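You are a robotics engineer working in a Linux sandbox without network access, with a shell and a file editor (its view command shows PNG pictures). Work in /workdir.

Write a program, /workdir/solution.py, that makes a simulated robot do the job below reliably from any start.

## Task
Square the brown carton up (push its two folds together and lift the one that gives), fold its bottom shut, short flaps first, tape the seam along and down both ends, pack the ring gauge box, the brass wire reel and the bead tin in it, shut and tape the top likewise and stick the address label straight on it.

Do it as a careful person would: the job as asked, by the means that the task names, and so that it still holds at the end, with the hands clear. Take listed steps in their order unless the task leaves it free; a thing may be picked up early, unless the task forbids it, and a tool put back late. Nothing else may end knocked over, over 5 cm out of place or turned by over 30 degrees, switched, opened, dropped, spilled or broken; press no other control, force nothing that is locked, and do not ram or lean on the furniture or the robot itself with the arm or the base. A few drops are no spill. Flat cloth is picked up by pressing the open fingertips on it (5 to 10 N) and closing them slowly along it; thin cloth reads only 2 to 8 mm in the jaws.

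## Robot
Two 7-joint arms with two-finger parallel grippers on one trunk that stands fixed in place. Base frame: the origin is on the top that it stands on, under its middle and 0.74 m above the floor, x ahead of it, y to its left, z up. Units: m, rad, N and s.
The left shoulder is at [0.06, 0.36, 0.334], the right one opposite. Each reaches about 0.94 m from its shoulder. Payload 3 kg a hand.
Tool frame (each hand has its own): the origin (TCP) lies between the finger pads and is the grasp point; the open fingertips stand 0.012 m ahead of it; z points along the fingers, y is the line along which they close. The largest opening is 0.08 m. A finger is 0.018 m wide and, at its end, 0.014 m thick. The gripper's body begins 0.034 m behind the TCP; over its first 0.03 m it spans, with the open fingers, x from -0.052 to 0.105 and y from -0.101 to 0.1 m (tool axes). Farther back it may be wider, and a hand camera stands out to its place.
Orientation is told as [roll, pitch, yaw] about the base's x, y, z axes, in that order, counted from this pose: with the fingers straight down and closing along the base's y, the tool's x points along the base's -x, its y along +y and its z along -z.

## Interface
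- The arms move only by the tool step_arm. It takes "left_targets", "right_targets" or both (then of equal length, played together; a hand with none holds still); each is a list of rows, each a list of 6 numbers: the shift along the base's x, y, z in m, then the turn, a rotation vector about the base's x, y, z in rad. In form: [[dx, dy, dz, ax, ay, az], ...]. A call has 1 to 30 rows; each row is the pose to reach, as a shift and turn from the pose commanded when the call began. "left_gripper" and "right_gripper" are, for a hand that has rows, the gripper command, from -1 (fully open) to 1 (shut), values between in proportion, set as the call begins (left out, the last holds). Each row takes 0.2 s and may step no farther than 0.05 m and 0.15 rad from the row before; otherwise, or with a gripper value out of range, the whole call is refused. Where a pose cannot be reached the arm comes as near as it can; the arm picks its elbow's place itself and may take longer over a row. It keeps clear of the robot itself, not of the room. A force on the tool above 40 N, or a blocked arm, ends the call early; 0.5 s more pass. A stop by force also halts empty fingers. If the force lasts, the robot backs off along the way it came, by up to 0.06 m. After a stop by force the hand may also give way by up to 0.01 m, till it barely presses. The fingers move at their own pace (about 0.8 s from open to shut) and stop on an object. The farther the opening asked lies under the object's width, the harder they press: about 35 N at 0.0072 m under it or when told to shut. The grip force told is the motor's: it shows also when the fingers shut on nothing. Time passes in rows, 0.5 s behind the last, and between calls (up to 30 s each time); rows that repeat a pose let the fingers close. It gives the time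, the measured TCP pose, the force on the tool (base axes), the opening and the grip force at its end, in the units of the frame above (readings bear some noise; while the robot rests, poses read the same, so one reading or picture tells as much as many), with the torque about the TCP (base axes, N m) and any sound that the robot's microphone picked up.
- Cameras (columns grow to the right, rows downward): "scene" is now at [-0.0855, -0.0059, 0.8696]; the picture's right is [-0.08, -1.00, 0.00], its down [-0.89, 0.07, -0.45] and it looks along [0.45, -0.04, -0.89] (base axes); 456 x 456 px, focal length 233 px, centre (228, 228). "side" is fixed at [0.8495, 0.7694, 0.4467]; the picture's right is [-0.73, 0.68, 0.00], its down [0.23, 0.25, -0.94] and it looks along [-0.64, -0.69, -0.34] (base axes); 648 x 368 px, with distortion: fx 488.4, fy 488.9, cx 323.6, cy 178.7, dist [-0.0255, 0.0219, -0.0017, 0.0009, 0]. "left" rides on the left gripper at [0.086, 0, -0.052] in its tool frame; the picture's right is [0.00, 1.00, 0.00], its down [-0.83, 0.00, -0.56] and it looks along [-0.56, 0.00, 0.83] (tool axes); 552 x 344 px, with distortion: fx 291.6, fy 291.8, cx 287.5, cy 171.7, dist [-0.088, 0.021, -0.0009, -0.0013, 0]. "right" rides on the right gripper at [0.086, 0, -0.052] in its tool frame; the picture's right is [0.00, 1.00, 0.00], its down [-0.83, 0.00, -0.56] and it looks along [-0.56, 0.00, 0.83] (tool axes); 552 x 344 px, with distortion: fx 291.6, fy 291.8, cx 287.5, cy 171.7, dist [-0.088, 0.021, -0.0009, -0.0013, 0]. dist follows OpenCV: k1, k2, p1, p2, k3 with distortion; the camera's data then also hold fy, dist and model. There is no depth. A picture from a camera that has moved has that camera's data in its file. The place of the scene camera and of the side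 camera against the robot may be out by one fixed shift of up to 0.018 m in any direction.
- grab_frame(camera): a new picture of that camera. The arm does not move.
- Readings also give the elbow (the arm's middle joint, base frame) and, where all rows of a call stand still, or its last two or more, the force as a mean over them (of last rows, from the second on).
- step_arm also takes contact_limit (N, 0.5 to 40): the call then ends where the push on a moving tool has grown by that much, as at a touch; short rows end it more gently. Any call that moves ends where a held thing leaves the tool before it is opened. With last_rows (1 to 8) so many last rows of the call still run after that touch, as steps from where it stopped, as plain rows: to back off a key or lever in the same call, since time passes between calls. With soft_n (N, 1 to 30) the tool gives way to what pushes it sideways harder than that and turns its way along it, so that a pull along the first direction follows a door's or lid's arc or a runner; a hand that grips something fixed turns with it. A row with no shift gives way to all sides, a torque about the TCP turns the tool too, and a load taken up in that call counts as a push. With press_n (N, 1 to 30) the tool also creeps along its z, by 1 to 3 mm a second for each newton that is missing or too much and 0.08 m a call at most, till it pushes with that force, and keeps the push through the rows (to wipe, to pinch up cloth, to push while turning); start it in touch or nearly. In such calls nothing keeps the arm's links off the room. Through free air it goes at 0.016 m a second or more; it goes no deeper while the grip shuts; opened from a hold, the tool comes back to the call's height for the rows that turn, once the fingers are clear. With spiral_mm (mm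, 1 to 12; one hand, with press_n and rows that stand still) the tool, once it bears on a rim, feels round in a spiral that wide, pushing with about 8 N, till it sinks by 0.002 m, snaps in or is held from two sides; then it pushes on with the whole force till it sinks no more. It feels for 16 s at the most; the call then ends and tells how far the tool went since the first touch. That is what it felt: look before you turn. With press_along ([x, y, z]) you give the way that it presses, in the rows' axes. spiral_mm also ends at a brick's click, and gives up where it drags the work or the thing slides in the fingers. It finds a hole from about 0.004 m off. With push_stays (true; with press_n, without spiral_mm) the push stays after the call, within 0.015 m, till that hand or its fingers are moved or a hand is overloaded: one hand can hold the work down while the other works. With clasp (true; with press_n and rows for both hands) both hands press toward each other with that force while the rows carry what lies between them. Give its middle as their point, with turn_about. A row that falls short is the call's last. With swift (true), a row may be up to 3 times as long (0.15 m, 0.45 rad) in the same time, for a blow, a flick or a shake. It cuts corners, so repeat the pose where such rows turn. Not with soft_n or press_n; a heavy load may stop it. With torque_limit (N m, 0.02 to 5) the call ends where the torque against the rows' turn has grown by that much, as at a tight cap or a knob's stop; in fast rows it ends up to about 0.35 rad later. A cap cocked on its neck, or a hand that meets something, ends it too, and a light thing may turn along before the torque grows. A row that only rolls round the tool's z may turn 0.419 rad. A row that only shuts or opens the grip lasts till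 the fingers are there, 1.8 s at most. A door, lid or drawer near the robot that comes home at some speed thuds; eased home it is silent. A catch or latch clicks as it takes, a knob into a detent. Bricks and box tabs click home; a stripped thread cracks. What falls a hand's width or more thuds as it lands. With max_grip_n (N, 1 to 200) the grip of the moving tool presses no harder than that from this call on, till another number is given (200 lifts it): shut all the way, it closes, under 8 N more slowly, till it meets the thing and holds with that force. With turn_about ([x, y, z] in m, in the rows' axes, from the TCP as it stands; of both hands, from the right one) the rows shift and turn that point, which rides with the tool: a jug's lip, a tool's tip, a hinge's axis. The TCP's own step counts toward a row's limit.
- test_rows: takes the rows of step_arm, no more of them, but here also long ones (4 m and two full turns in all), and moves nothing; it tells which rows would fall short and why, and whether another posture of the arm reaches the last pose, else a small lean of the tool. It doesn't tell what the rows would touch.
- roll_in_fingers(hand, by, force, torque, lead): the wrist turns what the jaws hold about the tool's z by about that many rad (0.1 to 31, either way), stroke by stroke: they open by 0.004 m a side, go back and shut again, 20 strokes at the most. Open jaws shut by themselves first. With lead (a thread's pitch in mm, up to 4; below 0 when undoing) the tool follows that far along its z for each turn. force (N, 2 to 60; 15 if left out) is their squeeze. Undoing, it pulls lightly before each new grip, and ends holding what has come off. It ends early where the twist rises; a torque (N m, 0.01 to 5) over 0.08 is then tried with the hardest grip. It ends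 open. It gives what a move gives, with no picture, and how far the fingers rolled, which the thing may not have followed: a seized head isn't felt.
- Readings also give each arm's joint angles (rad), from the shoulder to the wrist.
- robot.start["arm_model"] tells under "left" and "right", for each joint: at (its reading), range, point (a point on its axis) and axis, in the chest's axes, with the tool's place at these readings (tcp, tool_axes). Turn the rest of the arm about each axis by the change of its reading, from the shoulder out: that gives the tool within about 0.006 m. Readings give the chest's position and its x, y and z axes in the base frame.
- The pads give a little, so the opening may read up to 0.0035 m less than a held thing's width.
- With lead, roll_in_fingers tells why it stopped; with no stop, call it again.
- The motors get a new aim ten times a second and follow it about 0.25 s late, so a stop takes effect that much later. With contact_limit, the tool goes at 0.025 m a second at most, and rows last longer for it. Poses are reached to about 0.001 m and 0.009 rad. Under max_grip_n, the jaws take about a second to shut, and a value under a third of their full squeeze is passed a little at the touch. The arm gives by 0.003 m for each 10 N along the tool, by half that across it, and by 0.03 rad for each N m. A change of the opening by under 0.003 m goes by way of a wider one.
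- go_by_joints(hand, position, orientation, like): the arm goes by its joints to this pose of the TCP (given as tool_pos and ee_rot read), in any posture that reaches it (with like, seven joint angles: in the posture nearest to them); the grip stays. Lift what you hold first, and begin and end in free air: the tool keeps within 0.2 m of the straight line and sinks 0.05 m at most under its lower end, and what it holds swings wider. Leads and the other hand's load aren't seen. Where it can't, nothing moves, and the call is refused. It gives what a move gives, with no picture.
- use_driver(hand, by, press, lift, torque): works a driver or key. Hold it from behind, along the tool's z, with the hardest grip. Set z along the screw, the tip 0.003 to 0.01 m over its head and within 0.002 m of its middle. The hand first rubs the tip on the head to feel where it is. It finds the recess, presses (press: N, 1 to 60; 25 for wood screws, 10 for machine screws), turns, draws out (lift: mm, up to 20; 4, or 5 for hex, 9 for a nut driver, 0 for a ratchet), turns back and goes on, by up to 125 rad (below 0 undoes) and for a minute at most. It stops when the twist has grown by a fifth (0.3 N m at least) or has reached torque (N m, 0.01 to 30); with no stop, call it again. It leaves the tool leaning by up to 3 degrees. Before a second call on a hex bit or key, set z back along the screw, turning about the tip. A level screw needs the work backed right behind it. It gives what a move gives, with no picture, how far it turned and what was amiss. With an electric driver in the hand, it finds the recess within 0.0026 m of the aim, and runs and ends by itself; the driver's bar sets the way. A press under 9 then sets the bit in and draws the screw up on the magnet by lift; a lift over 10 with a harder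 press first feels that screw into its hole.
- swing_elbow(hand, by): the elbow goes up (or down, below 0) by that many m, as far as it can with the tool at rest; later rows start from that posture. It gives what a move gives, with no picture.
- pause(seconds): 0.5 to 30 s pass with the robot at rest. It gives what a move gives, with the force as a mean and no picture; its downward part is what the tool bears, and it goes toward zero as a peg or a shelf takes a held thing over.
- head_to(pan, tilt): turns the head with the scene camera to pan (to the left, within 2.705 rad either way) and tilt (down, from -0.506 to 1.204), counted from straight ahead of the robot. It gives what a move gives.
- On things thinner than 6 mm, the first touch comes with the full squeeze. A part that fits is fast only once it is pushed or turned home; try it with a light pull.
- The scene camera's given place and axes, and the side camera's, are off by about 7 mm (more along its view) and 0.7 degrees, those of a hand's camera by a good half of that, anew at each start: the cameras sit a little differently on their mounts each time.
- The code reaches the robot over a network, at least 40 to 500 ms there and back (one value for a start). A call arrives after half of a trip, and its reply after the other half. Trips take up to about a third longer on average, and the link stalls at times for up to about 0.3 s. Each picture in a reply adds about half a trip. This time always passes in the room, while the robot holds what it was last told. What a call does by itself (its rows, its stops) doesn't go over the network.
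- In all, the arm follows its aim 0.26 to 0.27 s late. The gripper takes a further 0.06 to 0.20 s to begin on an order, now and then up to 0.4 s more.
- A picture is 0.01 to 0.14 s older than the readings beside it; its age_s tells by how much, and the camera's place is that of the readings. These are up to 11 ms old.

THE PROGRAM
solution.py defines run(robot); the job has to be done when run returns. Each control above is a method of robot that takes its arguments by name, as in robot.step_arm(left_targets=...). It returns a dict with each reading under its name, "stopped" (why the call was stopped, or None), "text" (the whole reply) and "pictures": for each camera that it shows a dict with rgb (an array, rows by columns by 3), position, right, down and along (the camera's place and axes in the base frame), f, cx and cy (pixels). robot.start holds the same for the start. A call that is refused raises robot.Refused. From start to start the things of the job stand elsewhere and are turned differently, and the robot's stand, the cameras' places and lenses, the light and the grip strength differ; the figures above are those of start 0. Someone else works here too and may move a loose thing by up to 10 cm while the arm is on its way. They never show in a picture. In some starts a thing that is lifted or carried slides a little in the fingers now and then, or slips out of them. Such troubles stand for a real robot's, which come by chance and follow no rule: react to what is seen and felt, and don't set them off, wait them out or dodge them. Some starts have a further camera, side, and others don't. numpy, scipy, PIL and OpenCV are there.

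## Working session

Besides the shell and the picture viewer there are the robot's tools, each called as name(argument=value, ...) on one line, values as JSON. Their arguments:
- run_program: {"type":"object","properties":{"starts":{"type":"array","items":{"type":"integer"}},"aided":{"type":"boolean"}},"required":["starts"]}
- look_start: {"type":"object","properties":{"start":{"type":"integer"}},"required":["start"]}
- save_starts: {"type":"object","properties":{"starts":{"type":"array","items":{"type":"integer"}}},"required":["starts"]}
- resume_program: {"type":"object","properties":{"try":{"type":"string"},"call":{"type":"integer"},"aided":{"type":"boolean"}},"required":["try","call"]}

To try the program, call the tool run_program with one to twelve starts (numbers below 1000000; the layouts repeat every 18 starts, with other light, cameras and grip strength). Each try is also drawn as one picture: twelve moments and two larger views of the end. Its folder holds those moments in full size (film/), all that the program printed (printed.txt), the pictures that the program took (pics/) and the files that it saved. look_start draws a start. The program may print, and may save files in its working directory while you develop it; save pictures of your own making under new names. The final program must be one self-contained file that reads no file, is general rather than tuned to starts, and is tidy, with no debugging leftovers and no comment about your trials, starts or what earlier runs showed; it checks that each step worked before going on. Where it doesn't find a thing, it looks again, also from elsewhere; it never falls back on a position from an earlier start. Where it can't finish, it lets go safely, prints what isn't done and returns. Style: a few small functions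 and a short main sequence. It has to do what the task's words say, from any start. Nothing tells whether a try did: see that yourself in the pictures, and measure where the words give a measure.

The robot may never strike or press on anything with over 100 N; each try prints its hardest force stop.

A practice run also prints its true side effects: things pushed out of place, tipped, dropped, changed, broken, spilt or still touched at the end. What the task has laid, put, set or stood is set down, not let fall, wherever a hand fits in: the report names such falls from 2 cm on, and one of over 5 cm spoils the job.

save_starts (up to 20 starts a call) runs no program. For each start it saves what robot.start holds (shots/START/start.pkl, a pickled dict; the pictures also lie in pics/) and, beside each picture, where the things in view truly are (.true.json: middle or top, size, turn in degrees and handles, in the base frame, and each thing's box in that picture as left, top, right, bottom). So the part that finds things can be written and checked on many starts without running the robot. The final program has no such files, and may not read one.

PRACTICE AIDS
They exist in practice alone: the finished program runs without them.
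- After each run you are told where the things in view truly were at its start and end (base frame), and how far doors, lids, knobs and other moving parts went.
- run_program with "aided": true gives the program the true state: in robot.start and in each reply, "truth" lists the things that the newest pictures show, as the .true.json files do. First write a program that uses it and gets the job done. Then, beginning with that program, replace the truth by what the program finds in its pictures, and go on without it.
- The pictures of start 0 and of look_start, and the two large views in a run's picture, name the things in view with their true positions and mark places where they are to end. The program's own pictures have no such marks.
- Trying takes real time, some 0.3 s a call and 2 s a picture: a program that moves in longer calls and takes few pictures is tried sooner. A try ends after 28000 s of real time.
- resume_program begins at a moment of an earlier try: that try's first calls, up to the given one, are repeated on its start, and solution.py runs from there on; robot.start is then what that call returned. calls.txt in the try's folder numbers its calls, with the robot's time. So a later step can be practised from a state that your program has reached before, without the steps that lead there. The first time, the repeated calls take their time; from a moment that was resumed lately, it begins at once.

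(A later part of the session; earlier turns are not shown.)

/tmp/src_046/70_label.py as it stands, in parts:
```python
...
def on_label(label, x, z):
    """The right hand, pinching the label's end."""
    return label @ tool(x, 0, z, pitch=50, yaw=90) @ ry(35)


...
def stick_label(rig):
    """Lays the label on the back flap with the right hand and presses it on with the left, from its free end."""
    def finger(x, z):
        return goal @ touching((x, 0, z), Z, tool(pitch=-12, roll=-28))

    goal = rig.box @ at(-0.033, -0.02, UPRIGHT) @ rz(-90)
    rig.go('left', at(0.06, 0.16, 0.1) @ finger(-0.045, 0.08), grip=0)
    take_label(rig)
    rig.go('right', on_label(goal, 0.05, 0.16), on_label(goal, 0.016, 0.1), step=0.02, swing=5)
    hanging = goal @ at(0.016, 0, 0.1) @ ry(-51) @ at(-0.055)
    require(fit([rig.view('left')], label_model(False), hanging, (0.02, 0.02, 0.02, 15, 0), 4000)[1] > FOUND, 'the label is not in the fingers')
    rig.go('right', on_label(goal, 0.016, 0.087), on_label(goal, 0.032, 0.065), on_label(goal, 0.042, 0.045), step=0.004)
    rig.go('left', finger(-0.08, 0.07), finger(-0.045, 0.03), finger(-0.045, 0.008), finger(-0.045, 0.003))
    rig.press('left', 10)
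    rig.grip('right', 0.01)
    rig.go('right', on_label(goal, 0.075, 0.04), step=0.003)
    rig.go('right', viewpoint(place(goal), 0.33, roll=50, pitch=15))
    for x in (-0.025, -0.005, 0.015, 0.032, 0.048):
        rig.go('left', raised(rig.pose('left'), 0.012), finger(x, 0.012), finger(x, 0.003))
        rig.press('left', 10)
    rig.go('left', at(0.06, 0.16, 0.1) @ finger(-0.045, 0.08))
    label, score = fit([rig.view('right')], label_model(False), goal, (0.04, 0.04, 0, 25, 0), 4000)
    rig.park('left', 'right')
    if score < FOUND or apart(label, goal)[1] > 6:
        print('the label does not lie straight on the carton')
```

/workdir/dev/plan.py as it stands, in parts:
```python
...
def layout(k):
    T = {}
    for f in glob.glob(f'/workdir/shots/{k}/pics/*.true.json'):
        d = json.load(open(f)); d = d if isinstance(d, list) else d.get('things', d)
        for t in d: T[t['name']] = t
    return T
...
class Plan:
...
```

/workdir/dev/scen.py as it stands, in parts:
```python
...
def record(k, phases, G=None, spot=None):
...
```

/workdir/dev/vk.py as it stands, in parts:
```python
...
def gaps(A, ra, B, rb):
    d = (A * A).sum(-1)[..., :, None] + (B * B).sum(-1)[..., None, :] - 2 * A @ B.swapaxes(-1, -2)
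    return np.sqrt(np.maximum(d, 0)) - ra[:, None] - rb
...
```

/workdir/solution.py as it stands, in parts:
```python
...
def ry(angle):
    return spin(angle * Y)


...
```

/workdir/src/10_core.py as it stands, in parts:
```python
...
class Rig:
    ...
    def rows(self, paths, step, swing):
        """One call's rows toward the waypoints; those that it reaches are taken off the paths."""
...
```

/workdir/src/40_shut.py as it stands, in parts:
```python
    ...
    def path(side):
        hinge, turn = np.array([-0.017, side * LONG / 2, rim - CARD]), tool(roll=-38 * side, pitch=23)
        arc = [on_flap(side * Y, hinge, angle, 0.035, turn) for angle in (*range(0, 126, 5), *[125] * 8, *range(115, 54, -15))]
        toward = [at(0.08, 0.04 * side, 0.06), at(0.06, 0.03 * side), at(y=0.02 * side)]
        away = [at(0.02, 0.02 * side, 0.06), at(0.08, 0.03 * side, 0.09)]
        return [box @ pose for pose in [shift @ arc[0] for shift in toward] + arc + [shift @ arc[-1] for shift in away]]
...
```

```bash
cd /workdir; sed -i 's/pitch=50, yaw=90) @ ry(35)/pitch=50, yaw=90) @ ry(47)/' src/70_label.py; cd dev; python scen.py 0,6,11,12,13 stick_label -a; cd ..; python dev/mk.py final; tail -5 solution.py
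```

```text
0 park L [-0.1 -0.4 0.1 2.5 0.0 1.0 -0.0] cross=0.013@stick_label:1027
0 park R [-0.1 -0.4 0.1 2.5 0.0 1.0 -0.0] cross=0.013@stick_label:1027
0 park L [-0.0 -0.4 0.0 2.5 0.0 1.0 -0.0]
0 park R [-0.0 -0.4 0.0 2.5 0.0 1.0 -0.0]
0 total 1.8
6 park L [-0.1 -0.4 0.1 2.5 0.0 1.0 -0.0] cross=0.013@stick_label:1027
6 park R [-0.1 -0.4 0.1 2.5 0.0 1.0 -0.0] cross=0.013@stick_label:1027
6 park L [-0.0 -0.4 0.0 2.5 0.0 1.0 -0.0]
6 park R [-0.0 -0.4 0.0 2.5 0.0 1.0 -0.0]
6 total 1.8
11 park L [-0.1 -0.4 0.1 2.5 0.0 1.0 -0.0] cross=0.013@stick_label:1027
11 park R [-0.1 -0.4 0.1 2.5 0.0 1.0 -0.0] cross=0.013@stick_label:1027
11 park L [-0.0 -0.4 0.0 2.5 0.0 1.0 -0.0]
11 park R [-0.0 -0.4 0.0 2.5 0.0 1.0 -0.0]
11 total 1.8
12 park L [-0.1 -0.4 0.1 2.5 0.0 1.0 -0.0] cross=0.013@stick_label:1027
12 park R [-0.1 -0.4 0.1 2.5 0.0 1.0 -0.0] cross=0.013@stick_label:1027
12 park L [-0.0 -0.4 0.0 2.5 0.0 1.0 -0.0]
12 park R [-0.0 -0.4 0.0 2.5 0.0 1.0 -0.0]
12 total 1.8
13 park L [-0.1 -0.4 0.1 2.5 0.0 1.0 -0.0] lim4=0.024@stick_label:1027 cross=0.013@stick_label:1027
13 park R [-0.1 -0.4 0.1 2.5 0.0 1.0 -0.0] cross=0.013@stick_label:1027
13 park L [-0.0 -0.4 0.0 2.5 0.0 1.0 -0.0]
13 park R [-0.0 -0.4 0.0 2.5 0.0 1.0 -0.0]
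13 total 3.0
    for done, step in enumerate(STEPS):
        if not attempt(rig, step):
            print('not done:', ', '.join(step.__name__.replace('_', ' ') for step in STEPS[done:]))
            return
    print('the carton is packed, taped and labelled')
```

```bash
cd /workdir; sed -n 1027p solution.py; for a in 35 42; do sed -i -E "s/pitch=50, yaw=90\) @ ry\([0-9]+\)/pitch=50, yaw=90) @ ry($a)/" src/70_label.py; (cd dev; python scen.py 0,13 stick_label); done; sed -i -E "s/pitch=50, yaw=90\) @ ry\([0-9]+\)/pitch=50, yaw=90) @ ry(47)/" src/70_label.py
```

```text
    rig.go('left', finger(-0.08, 0.07), finger(-0.045, 0.03), finger(-0.045, 0.008), finger(-0.045, 0.003))
0 total 1.0
13 park L [-0.1 -0.4 0.1 2.5 0.0 1.0 -0.0] lim4=0.024@stick_label:1027
13 park R [-0.1 -0.4 0.1 2.5 0.0 1.0 -0.0] lim4=0.084@take_label:1011 own=0.011@take_label:1009
13 total 3.4
0 park L [-0.1 -0.4 0.1 2.5 0.0 1.0 -0.0] cross=0.016@stick_label:1027
0 park R [-0.1 -0.4 0.1 2.5 0.0 1.0 -0.0] cross=0.016@stick_label:1027
0 total 1.4
13 park L [-0.1 -0.4 0.1 2.5 0.0 1.0 -0.0] lim4=0.024@stick_label:1027 cross=0.016@stick_label:1027
13 park R [-0.1 -0.4 0.1 2.5 0.0 1.0 -0.0] cross=0.016@stick_label:1027
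13 total 2.9
```

```bash
cd /workdir; for v in "-18,-34" "-20,-40" "-24,-40" "-16,-42"; do p=${v%,*}; r=${v#*,}; sed -i -E "s/Z, tool\(pitch=-[0-9]+, roll=-[0-9]+\)\)/Z, tool(pitch=$p, roll=$r))/" src/70_label.py; echo == $v; (cd dev; python scen.py 0,13 stick_label); done; grep -n "def finger" -A1 src/70_label.py
```

```text
== -18,-34
0 total 0.3
13 park L [-0.1 -0.4 0.1 2.5 0.0 1.0 -0.0] lim4=0.064@stick_label:1027
13 total 1.2
== -20,-40
0 total 0.0
13 total 0.6
== -24,-40
0 total 0.0
13 total 0.6
== -16,-42
0 total 0.3
13 total 0.6
19:    def finger(x, z):
20-        return goal @ touching((x, 0, z), Z, tool(pitch=-16, roll=-42))
```

```bash
cd /workdir; sed -i -E "s/Z, tool\(pitch=-[0-9]+, roll=-[0-9]+\)\)/Z, tool(pitch=-12, roll=-28))/" src/70_label.py; cat > /tmp/t1.py <<'E'
import sys; sys.path.insert(0,'/workdir/dev')
from scen import *
f,env=record(13,['stick_label']); p=Plan(f.rows,f.posts,env,True)
C={h:np.concatenate([x.C[x.i] for x in p.S if x.h==h]) for h in HANDS}
g=gaps(C['left'][:,ALL],RAD[ALL],C['right'][:,ALL],RAD[ALL])
for t in range(len(g)):
    if g[t].min()<.03:
        u,v=np.unravel_index(g[t].argmin(),g[t].shape); print(f.rows[t]['w'],'%.3f'%g[t].min(),NAME[ALL][u],NAME[ALL][v],C['left'][t,ALL][u],C['right'][t,ALL][v])
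E
python /tmp/t1.py
```

```text
stick_label:1027 0.012 box hand [0.23 0.15 0.24] [0.24 0.09 0.24]
stick_label:1027 -0.000 box hand [0.23 0.13 0.22] [0.24 0.09 0.24]
stick_label:1027 0.013 l7 hand [0.26 0.18 0.24] [0.24 0.09 0.24]
stick_label:1028 0.013 l7 hand [0.26 0.18 0.24] [0.24 0.09 0.24]
stick_label:1029 0.013 l7 hand [0.26 0.18 0.24] [0.24 0.09 0.24]
stick_label:1030 0.029 box hand [0.23 0.13 0.19] [0.23 0.06 0.23]
```

```bash
cd /workdir; sed -i -E "s/Z, tool\(pitch=-[0-9]+, roll=-[0-9]+\)\)/Z, tool(pitch=-20, roll=-29))/; s/@ ry\(47\)/@ ry(45)/" src/70_label.py; python /tmp/t1.py; (cd dev; python scen.py 0,13 stick_label); python dev/mk.py final
```

```text
stick_label:1027 0.024 box hand [0.24 0.16 0.24] [0.24 0.08 0.24]
stick_label:1027 0.010 box hand [0.23 0.14 0.22] [0.24 0.08 0.24]
stick_label:1027 0.022 box hand [0.23 0.14 0.19] [0.24 0.08 0.24]
stick_label:1028 0.022 box hand [0.23 0.14 0.19] [0.24 0.08 0.24]
stick_label:1029 0.022 box hand [0.23 0.14 0.19] [0.24 0.08 0.24]
0 total 0.3
13 park L [-0.1 -0.4 0.1 2.5 0.0 1.0 -0.0] lim4=-0.001@stick_label:1027
13 total 1.9
```

```bash
cd /workdir; sed -i "s/rig.go('left', finger(-0.08, 0.07), finger(-0.045, 0.03)/rig.go('left', at(0.05) @ finger(-0.08, 0.06), finger(-0.05, 0.025)/; s/Z, tool(pitch=-20, roll=-29))/Z, tool(pitch=-18, roll=-29))/" src/70_label.py; python /tmp/t1.py; (cd dev; python scen.py 0,13 stick_label); python dev/mk.py final
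```

```text
stick_label:1027 0.028 box hand [0.26 0.16 0.23] [0.24 0.08 0.24]
stick_label:1027 0.014 box hand [0.23 0.15 0.21] [0.24 0.08 0.24]
stick_label:1027 0.021 box hand [0.23 0.14 0.19] [0.24 0.08 0.24]
stick_label:1028 0.021 box hand [0.23 0.14 0.19] [0.24 0.08 0.24]
stick_label:1029 0.021 box hand [0.23 0.14 0.19] [0.24 0.08 0.24]
0 total 0.5
13 park L [-0.1 -0.4 0.1 2.5 0.0 1.0 -0.0] lim4=0.015@stick_label:1027
13 total 1.9
```

```bash
cd /workdir; sed -i "s/goal = rig.box @ at(-0.033, -0.02, UPRIGHT)/goal = rig.box @ at(0.033, -0.02, UPRIGHT)/" src/70_label.py; python /tmp/t1.py; (cd dev; python scen.py 0,13 stick_label); python dev/mk.py final; ls runs/048_start90; ls start0/pics
```

```text
stick_label:1027 0.028 box hand [0.32 0.15 0.23] [0.3  0.07 0.24]
stick_label:1027 0.014 box hand [0.3  0.13 0.21] [0.3  0.07 0.24]
stick_label:1027 0.021 box hand [0.3  0.13 0.19] [0.3  0.07 0.24]
stick_label:1028 0.021 box hand [0.3  0.13 0.19] [0.3  0.07 0.24]
stick_label:1029 0.021 box hand [0.3  0.13 0.19] [0.3  0.07 0.24]
0 total 0.3
13 total 0.5
calls.txt
film
film.png
log.txt
mem_end.pkl
mem_pack.pkl
mem_shut_bottom.pkl
mem_shut_top.pkl
mem_square_up.pkl
mem_stick_label.pkl
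mem_survey.pkl
mem_turn_over.pkl
p002_survey_left.pkl
p003_survey_right.pkl
p004_survey_left.pkl
p005_survey_right.pkl
p007_square_up_left.pkl
p013_square_up_left.pkl
p014_square_up_scene.pkl
p023_square_up_scene.pkl
p034_square_up_scene.pkl
p037_square_up_scene.pkl
p043_shut_bottom_left.pkl
p044_shut_bottom_right.pkl
p045_shut_bottom_scene.pkl
p048_shut_bottom_scene.pkl
p050_shut_bottom_left.pkl
p051_shut_bottom_right.pkl
p052_shut_bottom_scene.pkl
p068_shut_bottom_left.pkl
p069_shut_bottom_scene.pkl
p074_shut_bottom_left.pkl
p076_shut_bottom_left.pkl
p080_shut_bottom_scene.pkl
p105_shut_bottom_scene.pkl
p116_shut_bottom_left.pkl
p117_shut_bottom_right.pkl
p118_shut_bottom_scene.pkl
p130_turn_over_scene.pkl
p139_turn_over_scene.pkl
p146_turn_over_scene.pkl
p153_pack_left.pkl
p154_pack_right.pkl
p155_pack_scene.pkl
p158_pack_right.pkl
p160_pack_right.pkl
p170_pack_scene.pkl
p172_pack_right.pkl
p174_pack_right.pkl
p177_pack_right.pkl
p179_pack_right.pkl
p189_pack_scene.pkl
p191_pack_right.pkl
p193_pack_right.pkl
p196_pack_right.pkl
p198_pack_right.pkl
p208_pack_scene.pkl
p210_pack_right.pkl
p214_shut_top_left.pkl
p215_shut_top_right.pkl
p216_shut_top_scene.pkl
p219_shut_top_scene.pkl
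p221_shut_top_left.pkl
p222_shut_top_right.pkl
p223_shut_top_scene.pkl
p240_shut_top_left.pkl
p241_shut_top_scene.pkl
p246_shut_top_left.pkl
p248_shut_top_left.pkl
p252_shut_top_scene.pkl
p277_shut_top_scene.pkl
p288_shut_top_left.pkl
p289_shut_top_right.pkl
p290_shut_top_scene.pkl
p293_stick_label_right.pkl
p295_stick_label_right.pkl
p300_stick_label_scene.pkl
p303_stick_label_left.pkl
p321_stick_label_right.pkl
p323_stick_label_scene.pkl
p324_stick_label_side.pkl
pics
printed.txt
solution.py
tape.pkl
000_left.json
000_left.png
000_right.json
000_right.png
000_scene.json
000_scene.png
000_side.json
000_side.png
```

run_program(starts=[103,102,100,96])

```text
start 103: the program ran to its end; ended at 923 s after 297 calls; force stops 0; side effects: none; picture: runs/049_start103/film.png
truly, at the start (base frame, m): brown carton middle [0.153, 0.143, 0.002], turned 96.0 degrees; ring gauge box middle [0.213, -0.097, 0.019], turned -18.0 degrees; brown carton inside top [0.197, 0.148, 0.079], turned 96.0 degrees; brass wire reel middle [0.147, -0.165, 0.017], turned -18.0 degrees; bead tin middle [0.228, -0.192, 0.018], turned -18.0 degrees; address label middle [0.008, -0.171, 0.075], turned 67.0 degrees; brown carton back bottom flap middle [0.225, 0.302, 0.011], turned to 0.0 degrees (shut 90.0, open 0.0); brown carton front bottom flap middle [0.241, 0.153, 0.002], turned to 0.0 degrees (shut 90.0, open 0.0); brown carton left bottom flap middle [0.241, 0.122, 0.008], turned to 0.0 degrees (shut 90.0, open 0.0)
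truly, at the end (base frame, m): brown carton middle [0.16, 0.15, 0.053], turned 80.0 degrees; ring gauge box middle [0.251, 0.133, 0.019], turned 171.0 degrees; brown carton inside top [0.236, 0.138, 0.008], turned 80.0 degrees; brass wire reel middle [0.218, 0.138, 0.047], turned 90.0 degrees; bead tin middle [0.277, 0.128, 0.048], turned 122.0 degrees; address label middle [0.268, 0.121, 0.105], turned -11.0 degrees; brown carton right top flap middle [0.25, 0.208, 0.099], turned to 89.9 degrees (shut 90.0, open 0.0); brown carton right wall middle [0.255, 0.246, 0.053], turned to 87.5 degrees (shut 90.0, open 0.0); brown carton back top flap middle [0.275, 0.137, 0.103], turned to 90.2 degrees (shut 90.0, open 0.0); brown carton back wall middle [0.313, 0.131, 0.052], turned to 92.5 degrees (shut 90.0, open 0.0); brown carton front top flap middle [0.198, 0.144, 0.103], turned to 90.2 degrees (shut 90.0, open 0.0); brown carton back bottom flap middle [0.275, 0.137, 0.002], turned to 89.9 degrees (shut 90.0, open 0.0); brown carton left top flap middle [0.224, 0.073, 0.099], turned to 89.9 degrees (shut 90.0, open 0.0)
truly, parts that move: brown carton back bottom flap turns from 90 (shut) to 0 (open) degrees: 0 at the start, 0 to 90.3 on the way, 89.9 at the end; brown carton front bottom flap turns from 90 (shut) to 0 (open) degrees: 0 at the start, -1.8 to 90.3 on the way, 89.9 at the end; brown carton left bottom flap turns from 90 (shut) to 0 (open) degrees: 0 at the start, 0 to 94.9 on the way, 89.7 at the end; brown carton back wall turns from 90 (shut) to 0 (open) degrees: 178 at the start, 45 to 178 on the way, 92.5 at the end; brown carton left wall turns from 90 (shut) to 0 (open) degrees: 2 at the start, 2 to 135 on the way, 87.5 at the end; brown carton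 left top flap turns from 90 (shut) to 0 (open) degrees: 0 at the start, -0.9 to 92.6 on the way, 89.9 at the end; brown carton front top flap turns from 90 (shut) to 0 (open) degrees: 0 at the start, -2.4 to 90.3 on the way, 90.2 at the end; brown carton back top flap turns from 90 (shut) to 0 (open) degrees: 0 at the start, -129.6 to 90.3 on the way, 90.2 at the end
the carton is packed, taped and labelled

start 102: the program ran to its end; ended at 815 s after 298 calls; force stops 0; side effects: none; picture: runs/049_start102/film.png
truly, at the start (base frame, m): brown carton middle [0.161, 0.104, 0.002], turned 56.0 degrees; ring gauge box middle [0.215, -0.108, 0.019], turned 2.0 degrees; brown carton inside top [0.198, 0.079, 0.079], turned 56.0 degrees; brass wire reel middle [0.176, -0.194, 0.017], turned 2.0 degrees; bead tin middle [0.261, -0.192, 0.018], turned 2.0 degrees; address label middle [0.038, -0.181, 0.075], turned 84.0 degrees; brown carton back bottom flap middle [0.318, 0.178, 0.011], turned to 0.0 degrees (shut 90.0, open 0.0); brown carton right bottom flap middle [0.332, 0.205, 0.004], turned to -0.0 degrees (shut 90.0, open 0.0); brown carton back wall middle [0.244, 0.228, 0.011], turned to 178.0 degrees (shut 90.0, open 0.0); brown carton front bottom flap middle [0.234, 0.054, 0.002], turned to 0.0 degrees (shut 90.0, open 0.0); picking tray middle [0.216, -0.153, 0.006], turned 2.0 degrees; brown carton left bottom flap middle [0.214, 0.031, 0.008], turned to 0.0 degrees (shut 90.0, open 0.0)
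truly, at the end (base frame, m): brown carton middle [0.211, 0.151, 0.053], turned 79.0 degrees; ring gauge box middle [0.303, 0.13, 0.019], turned 167.0 degrees; brown carton inside top [0.286, 0.137, 0.008], turned 79.0 degrees; brass wire reel middle [0.267, 0.137, 0.047], turned 140.0 degrees; bead tin middle [0.328, 0.124, 0.048], turned 110.0 degrees; address label middle [0.322, 0.115, 0.105], turned -14.0 degrees; brown carton right top flap middle [0.301, 0.206, 0.099], turned to 89.9 degrees (shut 90.0, open 0.0); brown carton right wall middle [0.307, 0.243, 0.052], turned to 88.5 degrees (shut 90.0, open 0.0); brown carton back top flap middle [0.325, 0.133, 0.103], turned to 90.2 degrees (shut 90.0, open 0.0); brown carton back wall middle [0.362, 0.126, 0.052], turned to 91.5 degrees (shut 90.0, open 0.0); brown carton front top flap middle [0.248, 0.144, 0.103], turned to 90.1 degrees (shut 90.0, open 0.0); brown carton right bottom flap middle [0.301, 0.206, 0.006], turned to 89.7 degrees (shut 90.0, open 0.0); brown carton left top flap middle [0.273, 0.071, 0.099], turned to 89.9 degrees (shut 90.0, open 0.0); brown carton back bottom flap middle [0.325, 0.133, 0.002], turned to 90.0 degrees (shut 90.0, open 0.0)
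truly, parts that move: brown carton back bottom flap turns from 90 (shut) to 0 (open) degrees: 0 at the start, 0 to 90.3 on the way, 90 at the end; brown carton right bottom flap turns from 90 (shut) to 0 (open) degrees: -0 at the start, -0 to 93.3 on the way, 89.7 at the end; brown carton back wall turns from 90 (shut) to 0 (open) degrees: 178 at the start, 45 to 178 on the way, 91.5 at the end; brown carton front bottom flap turns from 90 (shut) to 0 (open) degrees: 0 at the start, -2.4 to 90.3 on the way, 90 at the end; brown carton left bottom flap turns from 90 (shut) to 0 (open) degrees: 0 at the start, 0 to 94.5 on the way, 89.7 at the end; brown carton back top flap turns from 90 (shut) to 0 (open) degrees: 0 at the start, -128.5 to 90.3 on the way, 90.2 at the end; brown carton left wall turns from 90 (shut) to 0 (open) degrees: 2 at the start, 2 to 135 on the way, 88.5 at the end; brown carton front top flap turns from 90 (shut) to 0 (open) degrees: 0 at the start, -2.3 to 90.3 on the way, 90.1 at the end
the carton is packed, taped and labelled

start 100: the program ran to its end; ended at 826 s after 296 calls; force stops 0; side effects: none; picture: runs/049_start100/film.png
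truly, at the start (base frame, m): ring gauge box middle [0.249, -0.198, 0.019], turned 119.0 degrees; brown carton inside top [0.299, 0.135, 0.079], turned 90.0 degrees; brass wire reel middle [0.343, -0.193, 0.017], turned 119.0 degrees; bead tin middle [0.302, -0.118, 0.018], turned 119.0 degrees; address label middle [0.08, -0.13, 0.075], turned 90.0 degrees; brown carton back bottom flap middle [0.343, 0.285, 0.011], turned to 0.0 degrees (shut 90.0, open 0.0); brown carton front bottom flap middle [0.343, 0.135, 0.002], turned to 0.0 degrees (shut 90.0, open 0.0); brown carton left bottom flap middle [0.339, 0.105, 0.008], turned to 0.0 degrees (shut 90.0, open 0.0); brown carton back wall middle [0.254, 0.285, 0.011], turned to 178.0 degrees (shut 90.0, open 0.0); brown carton left wall middle [0.254, 0.105, 0.008], turned to 2.0 degrees (shut 90.0, open 0.0); brown carton back top flap middle [0.165, 0.285, 0.011], turned to 0.0 degrees (shut 90.0, open 0.0); brown carton left top flap middle [0.169, 0.105, 0.008], turned to 0.0 degrees (shut 90.0, open 0.0); brown carton front top flap middle [0.165, 0.135, 0.002], turned to 0.0 degrees (shut 90.0, open 0.0)
truly, at the end (base frame, m): brown carton middle [0.212, 0.153, 0.053], turned 80.0 degrees; ring gauge box middle [0.299, 0.136, 0.019], turned 169.0 degrees; brown carton inside top [0.287, 0.139, 0.008], turned 80.0 degrees; brass wire reel middle [0.282, 0.14, 0.047], turned -131.0 degrees; bead tin middle [0.332, 0.131, 0.048], turned -146.0 degrees; address label middle [0.317, 0.119, 0.105], turned -10.0 degrees; brown carton right top flap middle [0.302, 0.21, 0.099], turned to 89.9 degrees (shut 90.0, open 0.0); brown carton right wall middle [0.307, 0.247, 0.052], turned to 87.5 degrees (shut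 90.0, open 0.0); brown carton back top flap middle [0.327, 0.139, 0.103], turned to 90.2 degrees (shut 90.0, open 0.0); brown carton back wall middle [0.364, 0.132, 0.052], turned to 92.5 degrees (shut 90.0, open 0.0); brown carton front top flap middle [0.25, 0.146, 0.103], turned to 90.2 degrees (shut 90.0, open 0.0); picking tray middle [0.288, -0.176, 0.006], turned 119.0 degrees; brown carton left top flap middle [0.274, 0.075, 0.099], turned to 89.9 degrees (shut 90.0, open 0.0); brown carton back bottom flap middle [0.327, 0.139, 0.002], turned to 90.0 degrees (shut 90.0, open 0.0)
truly, parts that move: brown carton back bottom flap turns from 90 (shut) to 0 (open) degrees: 0 at the start, -2.5 to 90.3 on the way, 90 at the end; brown carton front bottom flap turns from 90 (shut) to 0 (open) degrees: 0 at the start, -2.1 to 90.3 on the way, 90 at the end; brown carton left bottom flap turns from 90 (shut) to 0 (open) degrees: 0 at the start, 0 to 93.6 on the way, 89.7 at the end; brown carton back wall turns from 90 (shut) to 0 (open) degrees: 178 at the start, 45 to 178 on the way, 92.5 at the end; brown carton left wall turns from 90 (shut) to 0 (open) degrees: 2 at the start, 2 to 135 on the way, 87.5 at the end; brown carton back top flap turns from 90 (shut) to 0 (open) degrees: 0 at the start, -128.7 to 90.3 on the way, 90.2 at the end; brown carton left top flap turns from 90 (shut) to 0 (open) degrees: 0 at the start, 0 to 91.7 on the way, 89.9 at the end; brown carton front top flap turns from 90 (shut) to 0 (open) degrees: 0 at the start, -2.3 to 90.3 on the way, 90.2 at the end
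the carton is packed, taped and labelled

start 96: the program ran to its end; ended at 882 s after 296 calls; force stops 0; side effects: none; picture: runs/049_start96/film.png
truly, at the start (base frame, m): brown carton middle [0.287, 0.174, 0.002], turned 94.0 degrees; ring gauge box middle [0.271, -0.22, 0.019], turned -117.0 degrees; brown carton inside top [0.331, 0.178, 0.079], turned 94.0 degrees; brass wire reel middle [0.215, -0.144, 0.017], turned -117.0 degrees; bead tin middle [0.176, -0.22, 0.018], turned -117.0 degrees; address label middle [0.044, -0.146, 0.075], turned 91.0 degrees; brown carton back bottom flap middle [0.364, 0.331, 0.011], turned to 0.0 degrees (shut 90.0, open 0.0); brown carton front bottom flap middle [0.376, 0.181, 0.002], turned to 0.0 degrees (shut 90.0, open 0.0); brown carton left bottom flap middle [0.374, 0.151, 0.008], turned to 0.0 degrees (shut 90.0, open 0.0); brown carton back wall middle [0.276, 0.324, 0.011], turned to 178.0 degrees (shut 90.0, open 0.0); brown carton left wall middle [0.289, 0.144, 0.008], turned to 2.0 degrees (shut 90.0, open 0.0)
truly, at the end (base frame, m): brown carton middle [0.214, 0.157, 0.053], turned 78.0 degrees; ring gauge box middle [0.301, 0.139, 0.019], turned -13.0 degrees; brown carton inside top [0.289, 0.141, 0.008], turned 78.0 degrees; brass wire reel middle [0.28, 0.142, 0.047], turned -9.0 degrees; bead tin middle [0.327, 0.134, 0.048], turned 19.0 degrees; address label middle [0.317, 0.119, 0.105], turned -13.0 degrees; brown carton right top flap middle [0.305, 0.211, 0.099], turned to 89.9 degrees (shut 90.0, open 0.0); brown carton right wall middle [0.312, 0.249, 0.052], turned to 87.5 degrees (shut 90.0, open 0.0); brown carton back top flap middle [0.328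, 0.14, 0.103], turned to 90.2 degrees (shut 90.0, open 0.0); brown carton back wall middle [0.365, 0.132, 0.052], turned to 92.5 degrees (shut 90.0, open 0.0); brown carton front top flap middle [0.251, 0.149, 0.103], turned to 90.1 degrees (shut 90.0, open 0.0); brown carton left top flap middle [0.274, 0.078, 0.099], turned to 89.9 degrees (shut 90.0, open 0.0); brown carton back bottom flap middle [0.328, 0.14, 0.002], turned to 90.0 degrees (shut 90.0, open 0.0); picking tray middle [0.231, -0.199, 0.006], turned -117.0 degrees
truly, parts that move: brown carton back bottom flap turns from 90 (shut) to 0 (open) degrees: 0 at the start, -0.7 to 90.3 on the way, 90 at the end; brown carton front bottom flap turns from 90 (shut) to 0 (open) degrees: 0 at the start, -2.9 to 90.3 on the way, 90 at the end; brown carton left bottom flap turns from 90 (shut) to 0 (open) degrees: 0 at the start, 0 to 93.1 on the way, 89.7 at the end; brown carton back wall turns from 90 (shut) to 0 (open) degrees: 178 at the start, 45 to 178 on the way, 92.5 at the end; brown carton left wall turns from 90 (shut) to 0 (open) degrees: 2 at the start, 2 to 135 on the way, 87.5 at the end; brown carton back top flap turns from 90 (shut) to 0 (open) degrees: 0 at the start, -128.3 to 90.3 on the way, 90.2 at the end; brown carton front top flap turns from 90 (shut) to 0 (open) degrees: 0 at the start, -2.3 to 90.3 on the way, 90.1 at the end; brown carton left top flap turns from 90 (shut) to 0 (open) degrees: 0 at the start, 0 to 91.1 on the way, 89.9 at the end
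the carton is packed, taped and labelled
```

View /workdir/runs/049_start103/film.png

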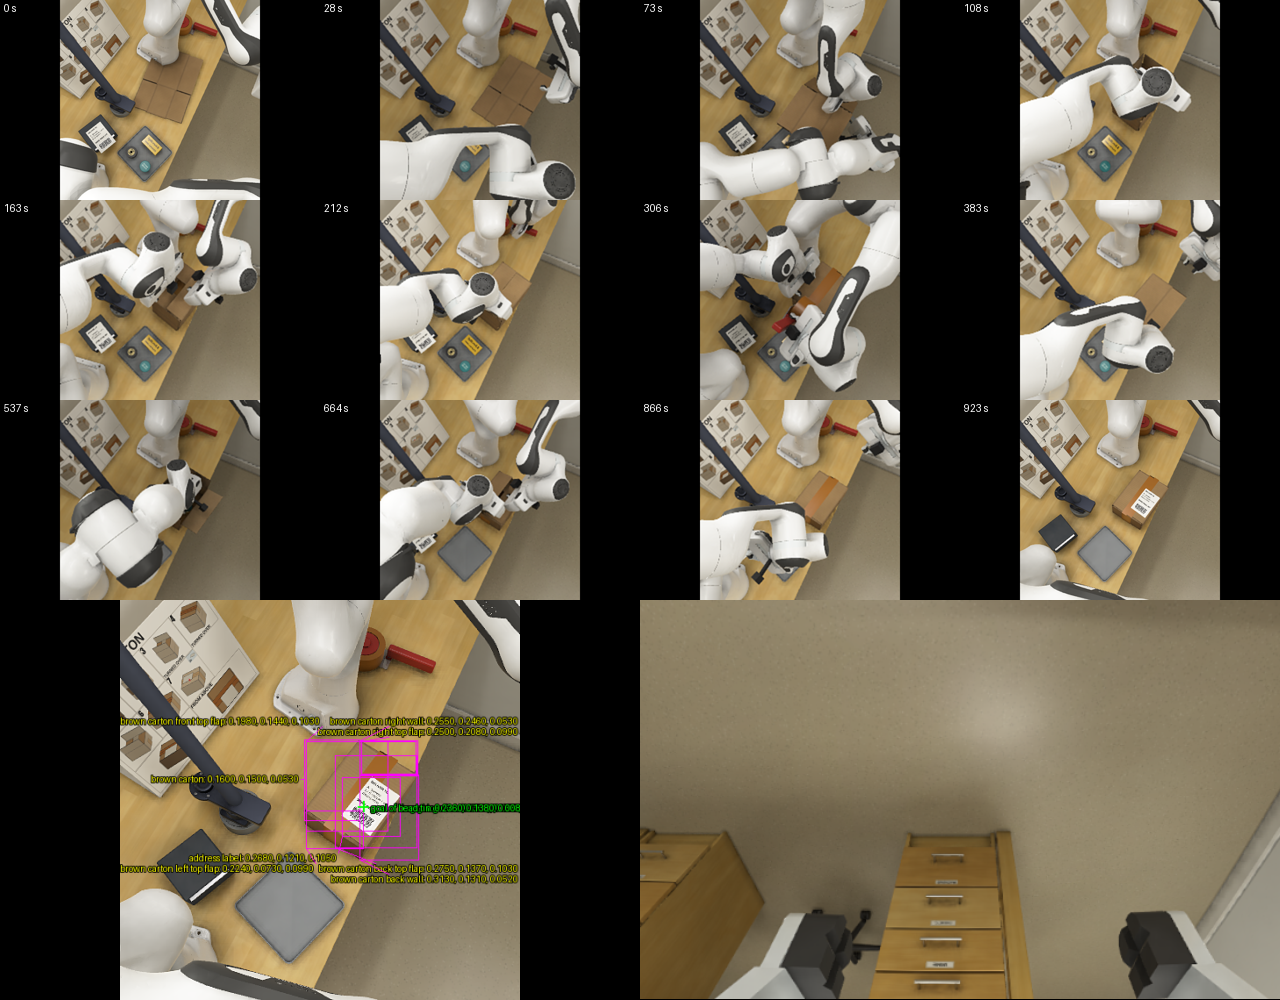

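```bash
cd /workdir; cp -r src /tmp/src_049; cp solution.py /tmp/solution_049.py
for k in 3 4 5; do ls shots/$k/pics; done
```

```text
000_left.json
000_left.png
000_left.true.json
000_right.json
000_right.png
000_right.true.json
000_scene.json
000_scene.png
000_scene.true.json
000_side.json
000_side.png
000_side.true.json
000_left.json
000_left.png
000_left.true.json
000_right.json
000_right.png
000_right.true.json
000_scene.json
000_scene.png
000_scene.true.json
000_side.json
000_side.png
000_side.true.json
000_left.json
000_left.png
000_left.true.json
000_right.json
000_right.png
000_right.true.json
000_scene.json
000_scene.png
000_scene.true.json
000_side.json
000_side.png
000_side.true.json
```

```bash
cd /workdir; python - <<'E'
import cv2, numpy as np
rows=[]
for k in (3,4,5):
    a=cv2.imread(f'shots/{k}/pics/000_scene.png'); b=cv2.imread(f'shots/{k}/pics/000_side.png')
    b=cv2.resize(b,None,fx=456/b.shape[0],fy=456/b.shape[0]); rows.append(np.hstack([a,b]))
w=min(r.shape[1] for r in rows); cv2.imwrite('/tmp/m.png',np.vstack([r[:,:w] for r in rows]))
import sys; sys.path.insert(0,'dev')
from plan import layout
for k in (3,4,5):
    print(k)
    for n,t in layout(k).items():
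        if 'flap' not in n and 'wall' not in n: print('  ',n,t.get('centre',t.get('top')),t.get('size'),t.get('yaw'))
E
ls runs/047_start3
```

```text
3
   ring gauge box [0.057, 0.128, 0.019] [0.085, 0.045, 0.03] 179.0
   brown carton inside [0.051, -0.185, 0.079] [0.198, 0.138] -90.0
   brass wire reel [0.101, 0.212, 0.017] [0.05, 0.05, 0.026] 179.0
   bead tin [0.015, 0.214, 0.018] [0.047, 0.047, 0.028] 179.0
   address label [0.27, 0.08, 0.075] [0.076, 0.114, 0.0] -90.0
   carton leaflet [0.516, -0.26, 0.133] [0.42, 0.193, 0.265] -90.0
   label feeder [0.296, 0.08, 0.038] [0.12, 0.118, 0.075] -90.0
4
   brown carton [0.083, -0.171, 0.002] [0.21, 0.101, 0.004] -103.0
   ring gauge box [0.086, 0.197, 0.019] [0.085, 0.045, 0.03] 1.0
   brown carton inside [0.04, -0.161, 0.079] [0.198, 0.138] -103.0
   brass wire reel [0.046, 0.11, 0.017] [0.05, 0.05, 0.026] 1.0
   bead tin [0.132, 0.113, 0.018] [0.047, 0.047, 0.028] 1.0
   address label [0.25, 0.057, 0.075] [0.076, 0.114, 0.0] -105.0
   carton leaflet [0.513, -0.234, 0.133] [0.42, 0.193, 0.265] -82.0
   label feeder [0.275, 0.05, 0.038] [0.12, 0.118, 0.075] -105.0
   red tape gun [0.145, -0.546, 0.029] [0.307, 0.125, 0.058] -3.0
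5
   brown carton [0.06, 0.162, 0.002] [0.21, 0.101, 0.004] 151.0
   ring gauge box [0.315, 0.031, 0.019] [0.085, 0.045, 0.03] 31.0
   brown carton inside [0.081, 0.201, 0.079] [0.198, 0.138] 151.0
   brass wire reel [0.322, -0.064, 0.017] [0.05, 0.05, 0.026] 31.0
   bead tin [0.396, -0.02, 0.018] [0.047, 0.047, 0.028] 31.0
   address label [0.16, -0.09, 0.075] [0.076, 0.114, 0.0] 104.0
   picking tray [0.338, -0.008, 0.006] [0.18, 0.18, 0.012] 31.0
calls.txt
film
film.png
pics
printed.txt
solution.py
v0.pkl
v1.pkl
```

View /tmp/m.png

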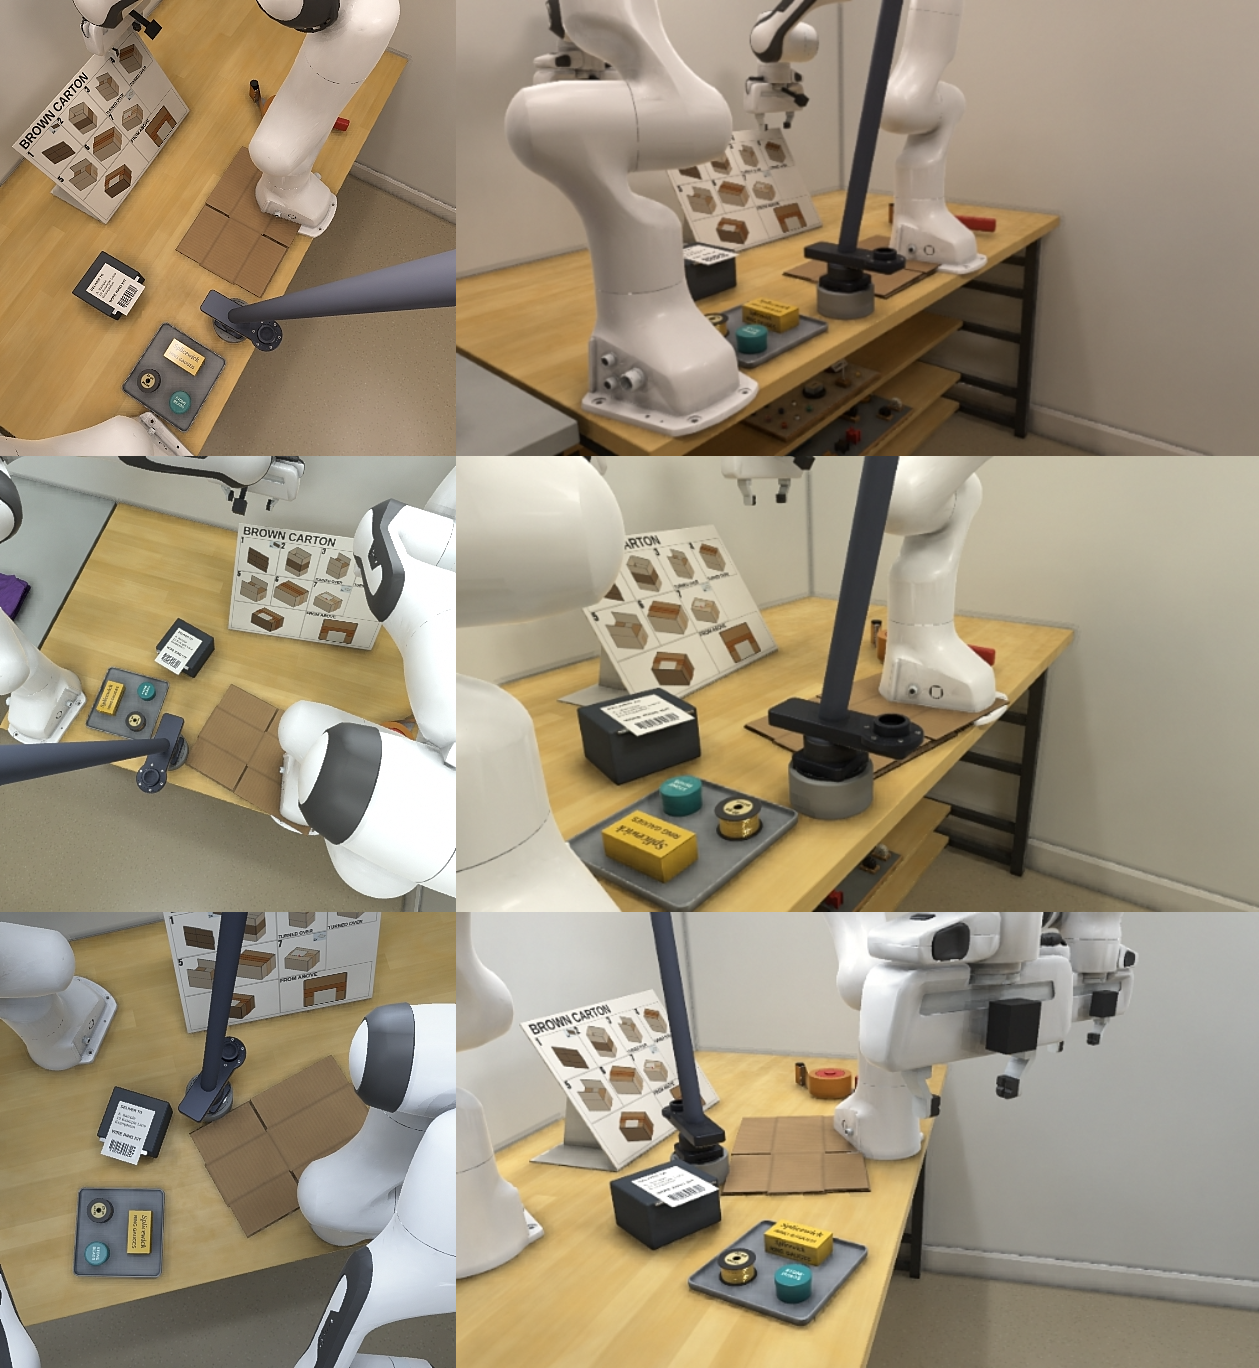

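```bash
cd /workdir; cat dev/off.py | head -50; cat dev/pk.py; cat runs/047_start3/solution.py | tail -40; cat runs/047_start3/printed.txt | head -30; ls runs/047_start3/pics
```

```text
"""offline helpers on stored runs"""
import glob,pickle,re,numpy as np,cv2,os
np.set_printoptions(precision=4,suppress=True,linewidth=200)
G={}; exec(compile(''.join(open(f).read() for f in sorted(glob.glob('/workdir/src/*.py'))),'src','exec'),G)
globals().update({k:v for k,v in G.items() if k[0]!='_'})
def mem(d,ph): return pickle.load(open(f'{d}/mem_{ph}.pkl','rb'))['vars']
def pics(d,ph,cam): return sorted(glob.glob(f'{d}/p*_{ph}_{cam}.pkl'))
def load(f):
    r=pickle.load(open(f,'rb')); d=os.path.dirname(f); h=f[:-4].split('_')[-1]; v=View(r['pic'],mem(d,'square_up')['correction'][h])
    v.rgb=cv2.undistort(r['pic']['rgb'],v.lens,np.array(r['pic']['dist'])); v.T={t['name']:t for t in r['truth'] or []}; v.state=r['state']; return v
def draw(v,pose,model,scale=2):
    im=cv2.resize(v.rgb,None,fx=scale,fy=scale)
    for n,w,p in model:
        u,vv=v.pixels(pose[None],p[:,:3])
        for a,b in zip(u[0],vv[0]): cv2.circle(im,(int(a*scale),int(b*scale)),1,(255,0,0) if n=='edges' else (0,0,255),-1)
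    return im
def sheet(ims,cols):
    ims=ims+[0*ims[0]]*(-len(ims)%cols); cv2.imwrite('/tmp/m.png',np.vstack([np.hstack(ims[i:i+cols]) for i in range(0,len(ims),cols)])[...,::-1])
# pk.py cols scale files(.pkl/.png)... -> /tmp/m.png
import sys,cv2,numpy as np,os,pickle
def img(f): return pickle.load(open(f,'rb'))['pic']['rgb'][:,:,::-1].copy() if f.endswith('.pkl') else cv2.imread(f)
def mont(ims,names,cols,sc):
    ims=[cv2.resize(i,None,fx=sc,fy=sc,interpolation=cv2.INTER_CUBIC if sc>1 else cv2.INTER_AREA) for i in ims]
    H=max(i.shape[0] for i in ims);W=max(i.shape[1] for i in ims); o=np.zeros((H*((len(ims)+cols-1)//cols),W*cols,3),np.uint8)
    for k,i in enumerate(ims):
        cv2.putText(i,names[k],(3,14),0,0.45,(0,255,0),1); o[k//cols*H:k//cols*H+i.shape[0],k%cols*W:k%cols*W+i.shape[1]]=i
    cv2.imwrite('/tmp/m.png',o)
if __name__=='__main__':
    fs=[f for f in sys.argv[3:] if os.path.exists(f)]; mont([img(f) for f in fs],[os.path.basename(f)[:-4] for f in fs],int(sys.argv[1]),float(sys.argv[2]))
        x, y, z, turn, shear = steps.T
        none = 0 * x
        moves = [[cos(turn + shear), -sin(turn), none, x], [sin(turn + shear), cos(turn), none, y],
                 [none, none, none + 1, z], [none, none, none, none + 1]]
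        return guess @ middle @ np.moveaxis(moves, 2, 0) @ inv(middle)

    points = np.vstack([part[2][:, :3] for part in model])
    middle, radius = at(*points.mean(axis=0)), np.hypot(*points.std(axis=0)[:2])
    pixel = np.linalg.norm(place(guess @ middle) - place(views[0].pose)) / views[0].lens[0, 0]
    stride = pixel * np.array([1, 1, 1, 57 / radius, 57 / radius])
    random, reach = np.random.default_rng(0), np.array(reach)
    steps = random.uniform(-1, 1, (tries, 5)) * reach
    for blur, kept in zip(np.geomspace(min(9, radius / pixel / 4), 0.7, 11), (200, 150, 100, 70, 50, 30, 20, 10, 5, 3, 1)):
        trial = poses(steps)
        scores = sum(part[1] * view.match(trial, part, round(blur, 1)) for part in model for view in views)
        best = steps[np.argsort(-scores)[:kept]]
        noise = random.normal(size=(800, 5)) * random.uniform(0.1, 1, (800, 1)) * stride * blur ** 1.3
        steps = np.clip(np.r_[best, best[random.integers(kept, size=800)] + noise], -reach, reach)
    return poses(best)[0], scores.max() / len(views) / sum(max(part[1], 0) for part in model)


import pickle
def run(robot):
    np.set_printoptions(precision=3, suppress=True)
    rig = Rig(robot); T = {t['name']: t for t in robot.start['truth']}
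    def show(tag, h):
        t = {t['name']: t for c in ('scene', 'side') for t in robot.grab_frame(camera=c)['truth']}
        print(tag, place(rig.pose(h)), rig.force(h), rig.state['stopped'] and rig.state['stopped'][:40], [(n, t[n]['centre'], t[n]['yaw']) for n in ('carton leaflet', 'label feeder', 'picking tray') if n in t])
    rig.move([tool(0.48, 0.3, 0.4)], [tool(0.4, -0.3, 0.4)], grip=OPEN)
    for i, (h, tg, kw) in enumerate([('left', (0.35, 0.25, 0), dict(pitch=5)), ('right', (0.35, -0.45, 0), dict(pitch=5))]):
        rig.go(h, viewpoint(tg, 0.6, **kw)); pickle.dump({'pic': robot.grab_frame(camera=h)['pictures'][h]}, open(f'v{i}.pkl', 'wb'))
    rig.move([tool(0.48, 0.3, 0.4)], [tool(0.36, -0.25, 0.3)], grip=0)
    f = T['label feeder']['centre']; l = T['carton leaflet']['centre']
    rig.go('left', tool(f[0] + 0.1, f[1], 0.2, yaw=0, pitch=10), tool(f[0] + 0.1, f[1], 0.045, pitch=30))
    show('before', 'left')
    rig.go('left', tool(f[0] + 0.04, f[1], 0.045, pitch=30), step=0.002, contact_limit=15); show('feeder', 'left')
    rig.go('left', tool(f[0] + 0.12, f[1], 0.05, pitch=30), tool(0.48, 0.3, 0.4))
    rig.go('right', tool(l[0] - 0.14, l[1], 0.2), tool(l[0] - 0.14, l[1], 0.025, pitch=-10))
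    rig.go('right', tool(l[0] - 0.06, l[1], 0.025, pitch=-10), step=0.002, contact_limit=15); show('leaflet', 'right')
    rig.go('right', tool(l[0] - 0.14, l[1], 0.025, pitch=-10), tool(l[0] - 0.14, l[1], 0.3))
before [0.394 0.081 0.046] [ 0.8 -0.3 -0.1] None [('carton leaflet', [0.516, -0.26, 0.133], -90.0), ('label feeder', [0.296, 0.08, 0.038], -90.0), ('picking tray', [0.058, 0.173, 0.006], 179.0)]
feeder [0.368 0.079 0.046] [0.1 0.1 0. ] stopped in row 19 (left hand): the force [('carton leaflet', [0.516, -0.26, 0.133], -90.0), ('label feeder', [0.295, 0.08, 0.038], -90.0), ('picking tray', [0.058, 0.173, 0.006], 179.0)]
leaflet [ 0.456 -0.259  0.025] [-1.1  0.2  0. ] None [('carton leaflet', [0.558, -0.258, 0.133], -90.0), ('label feeder', [0.295, 0.08, 0.038], -90.0)]
000_left.json
000_left.png
000_right.json
000_right.png
000_scene.json
000_scene.png
000_side.json
000_side.png
003_left.json
003_left.png
006_right.json
006_right.png
010_scene.json
010_scene.png
011_side.json
011_side.png
013_scene.json
013_scene.png
014_side.json
014_side.png
021_scene.json
021_scene.png
022_side.json
022_side.png
```

```bash
cd /workdir; python dev/pk.py 2 1.3 runs/047_start3/v0.pkl runs/047_start3/v1.pkl runs/047_start3/pics/021_scene.png runs/047_start3/pics/022_side.png
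```

```text
(no output)
```

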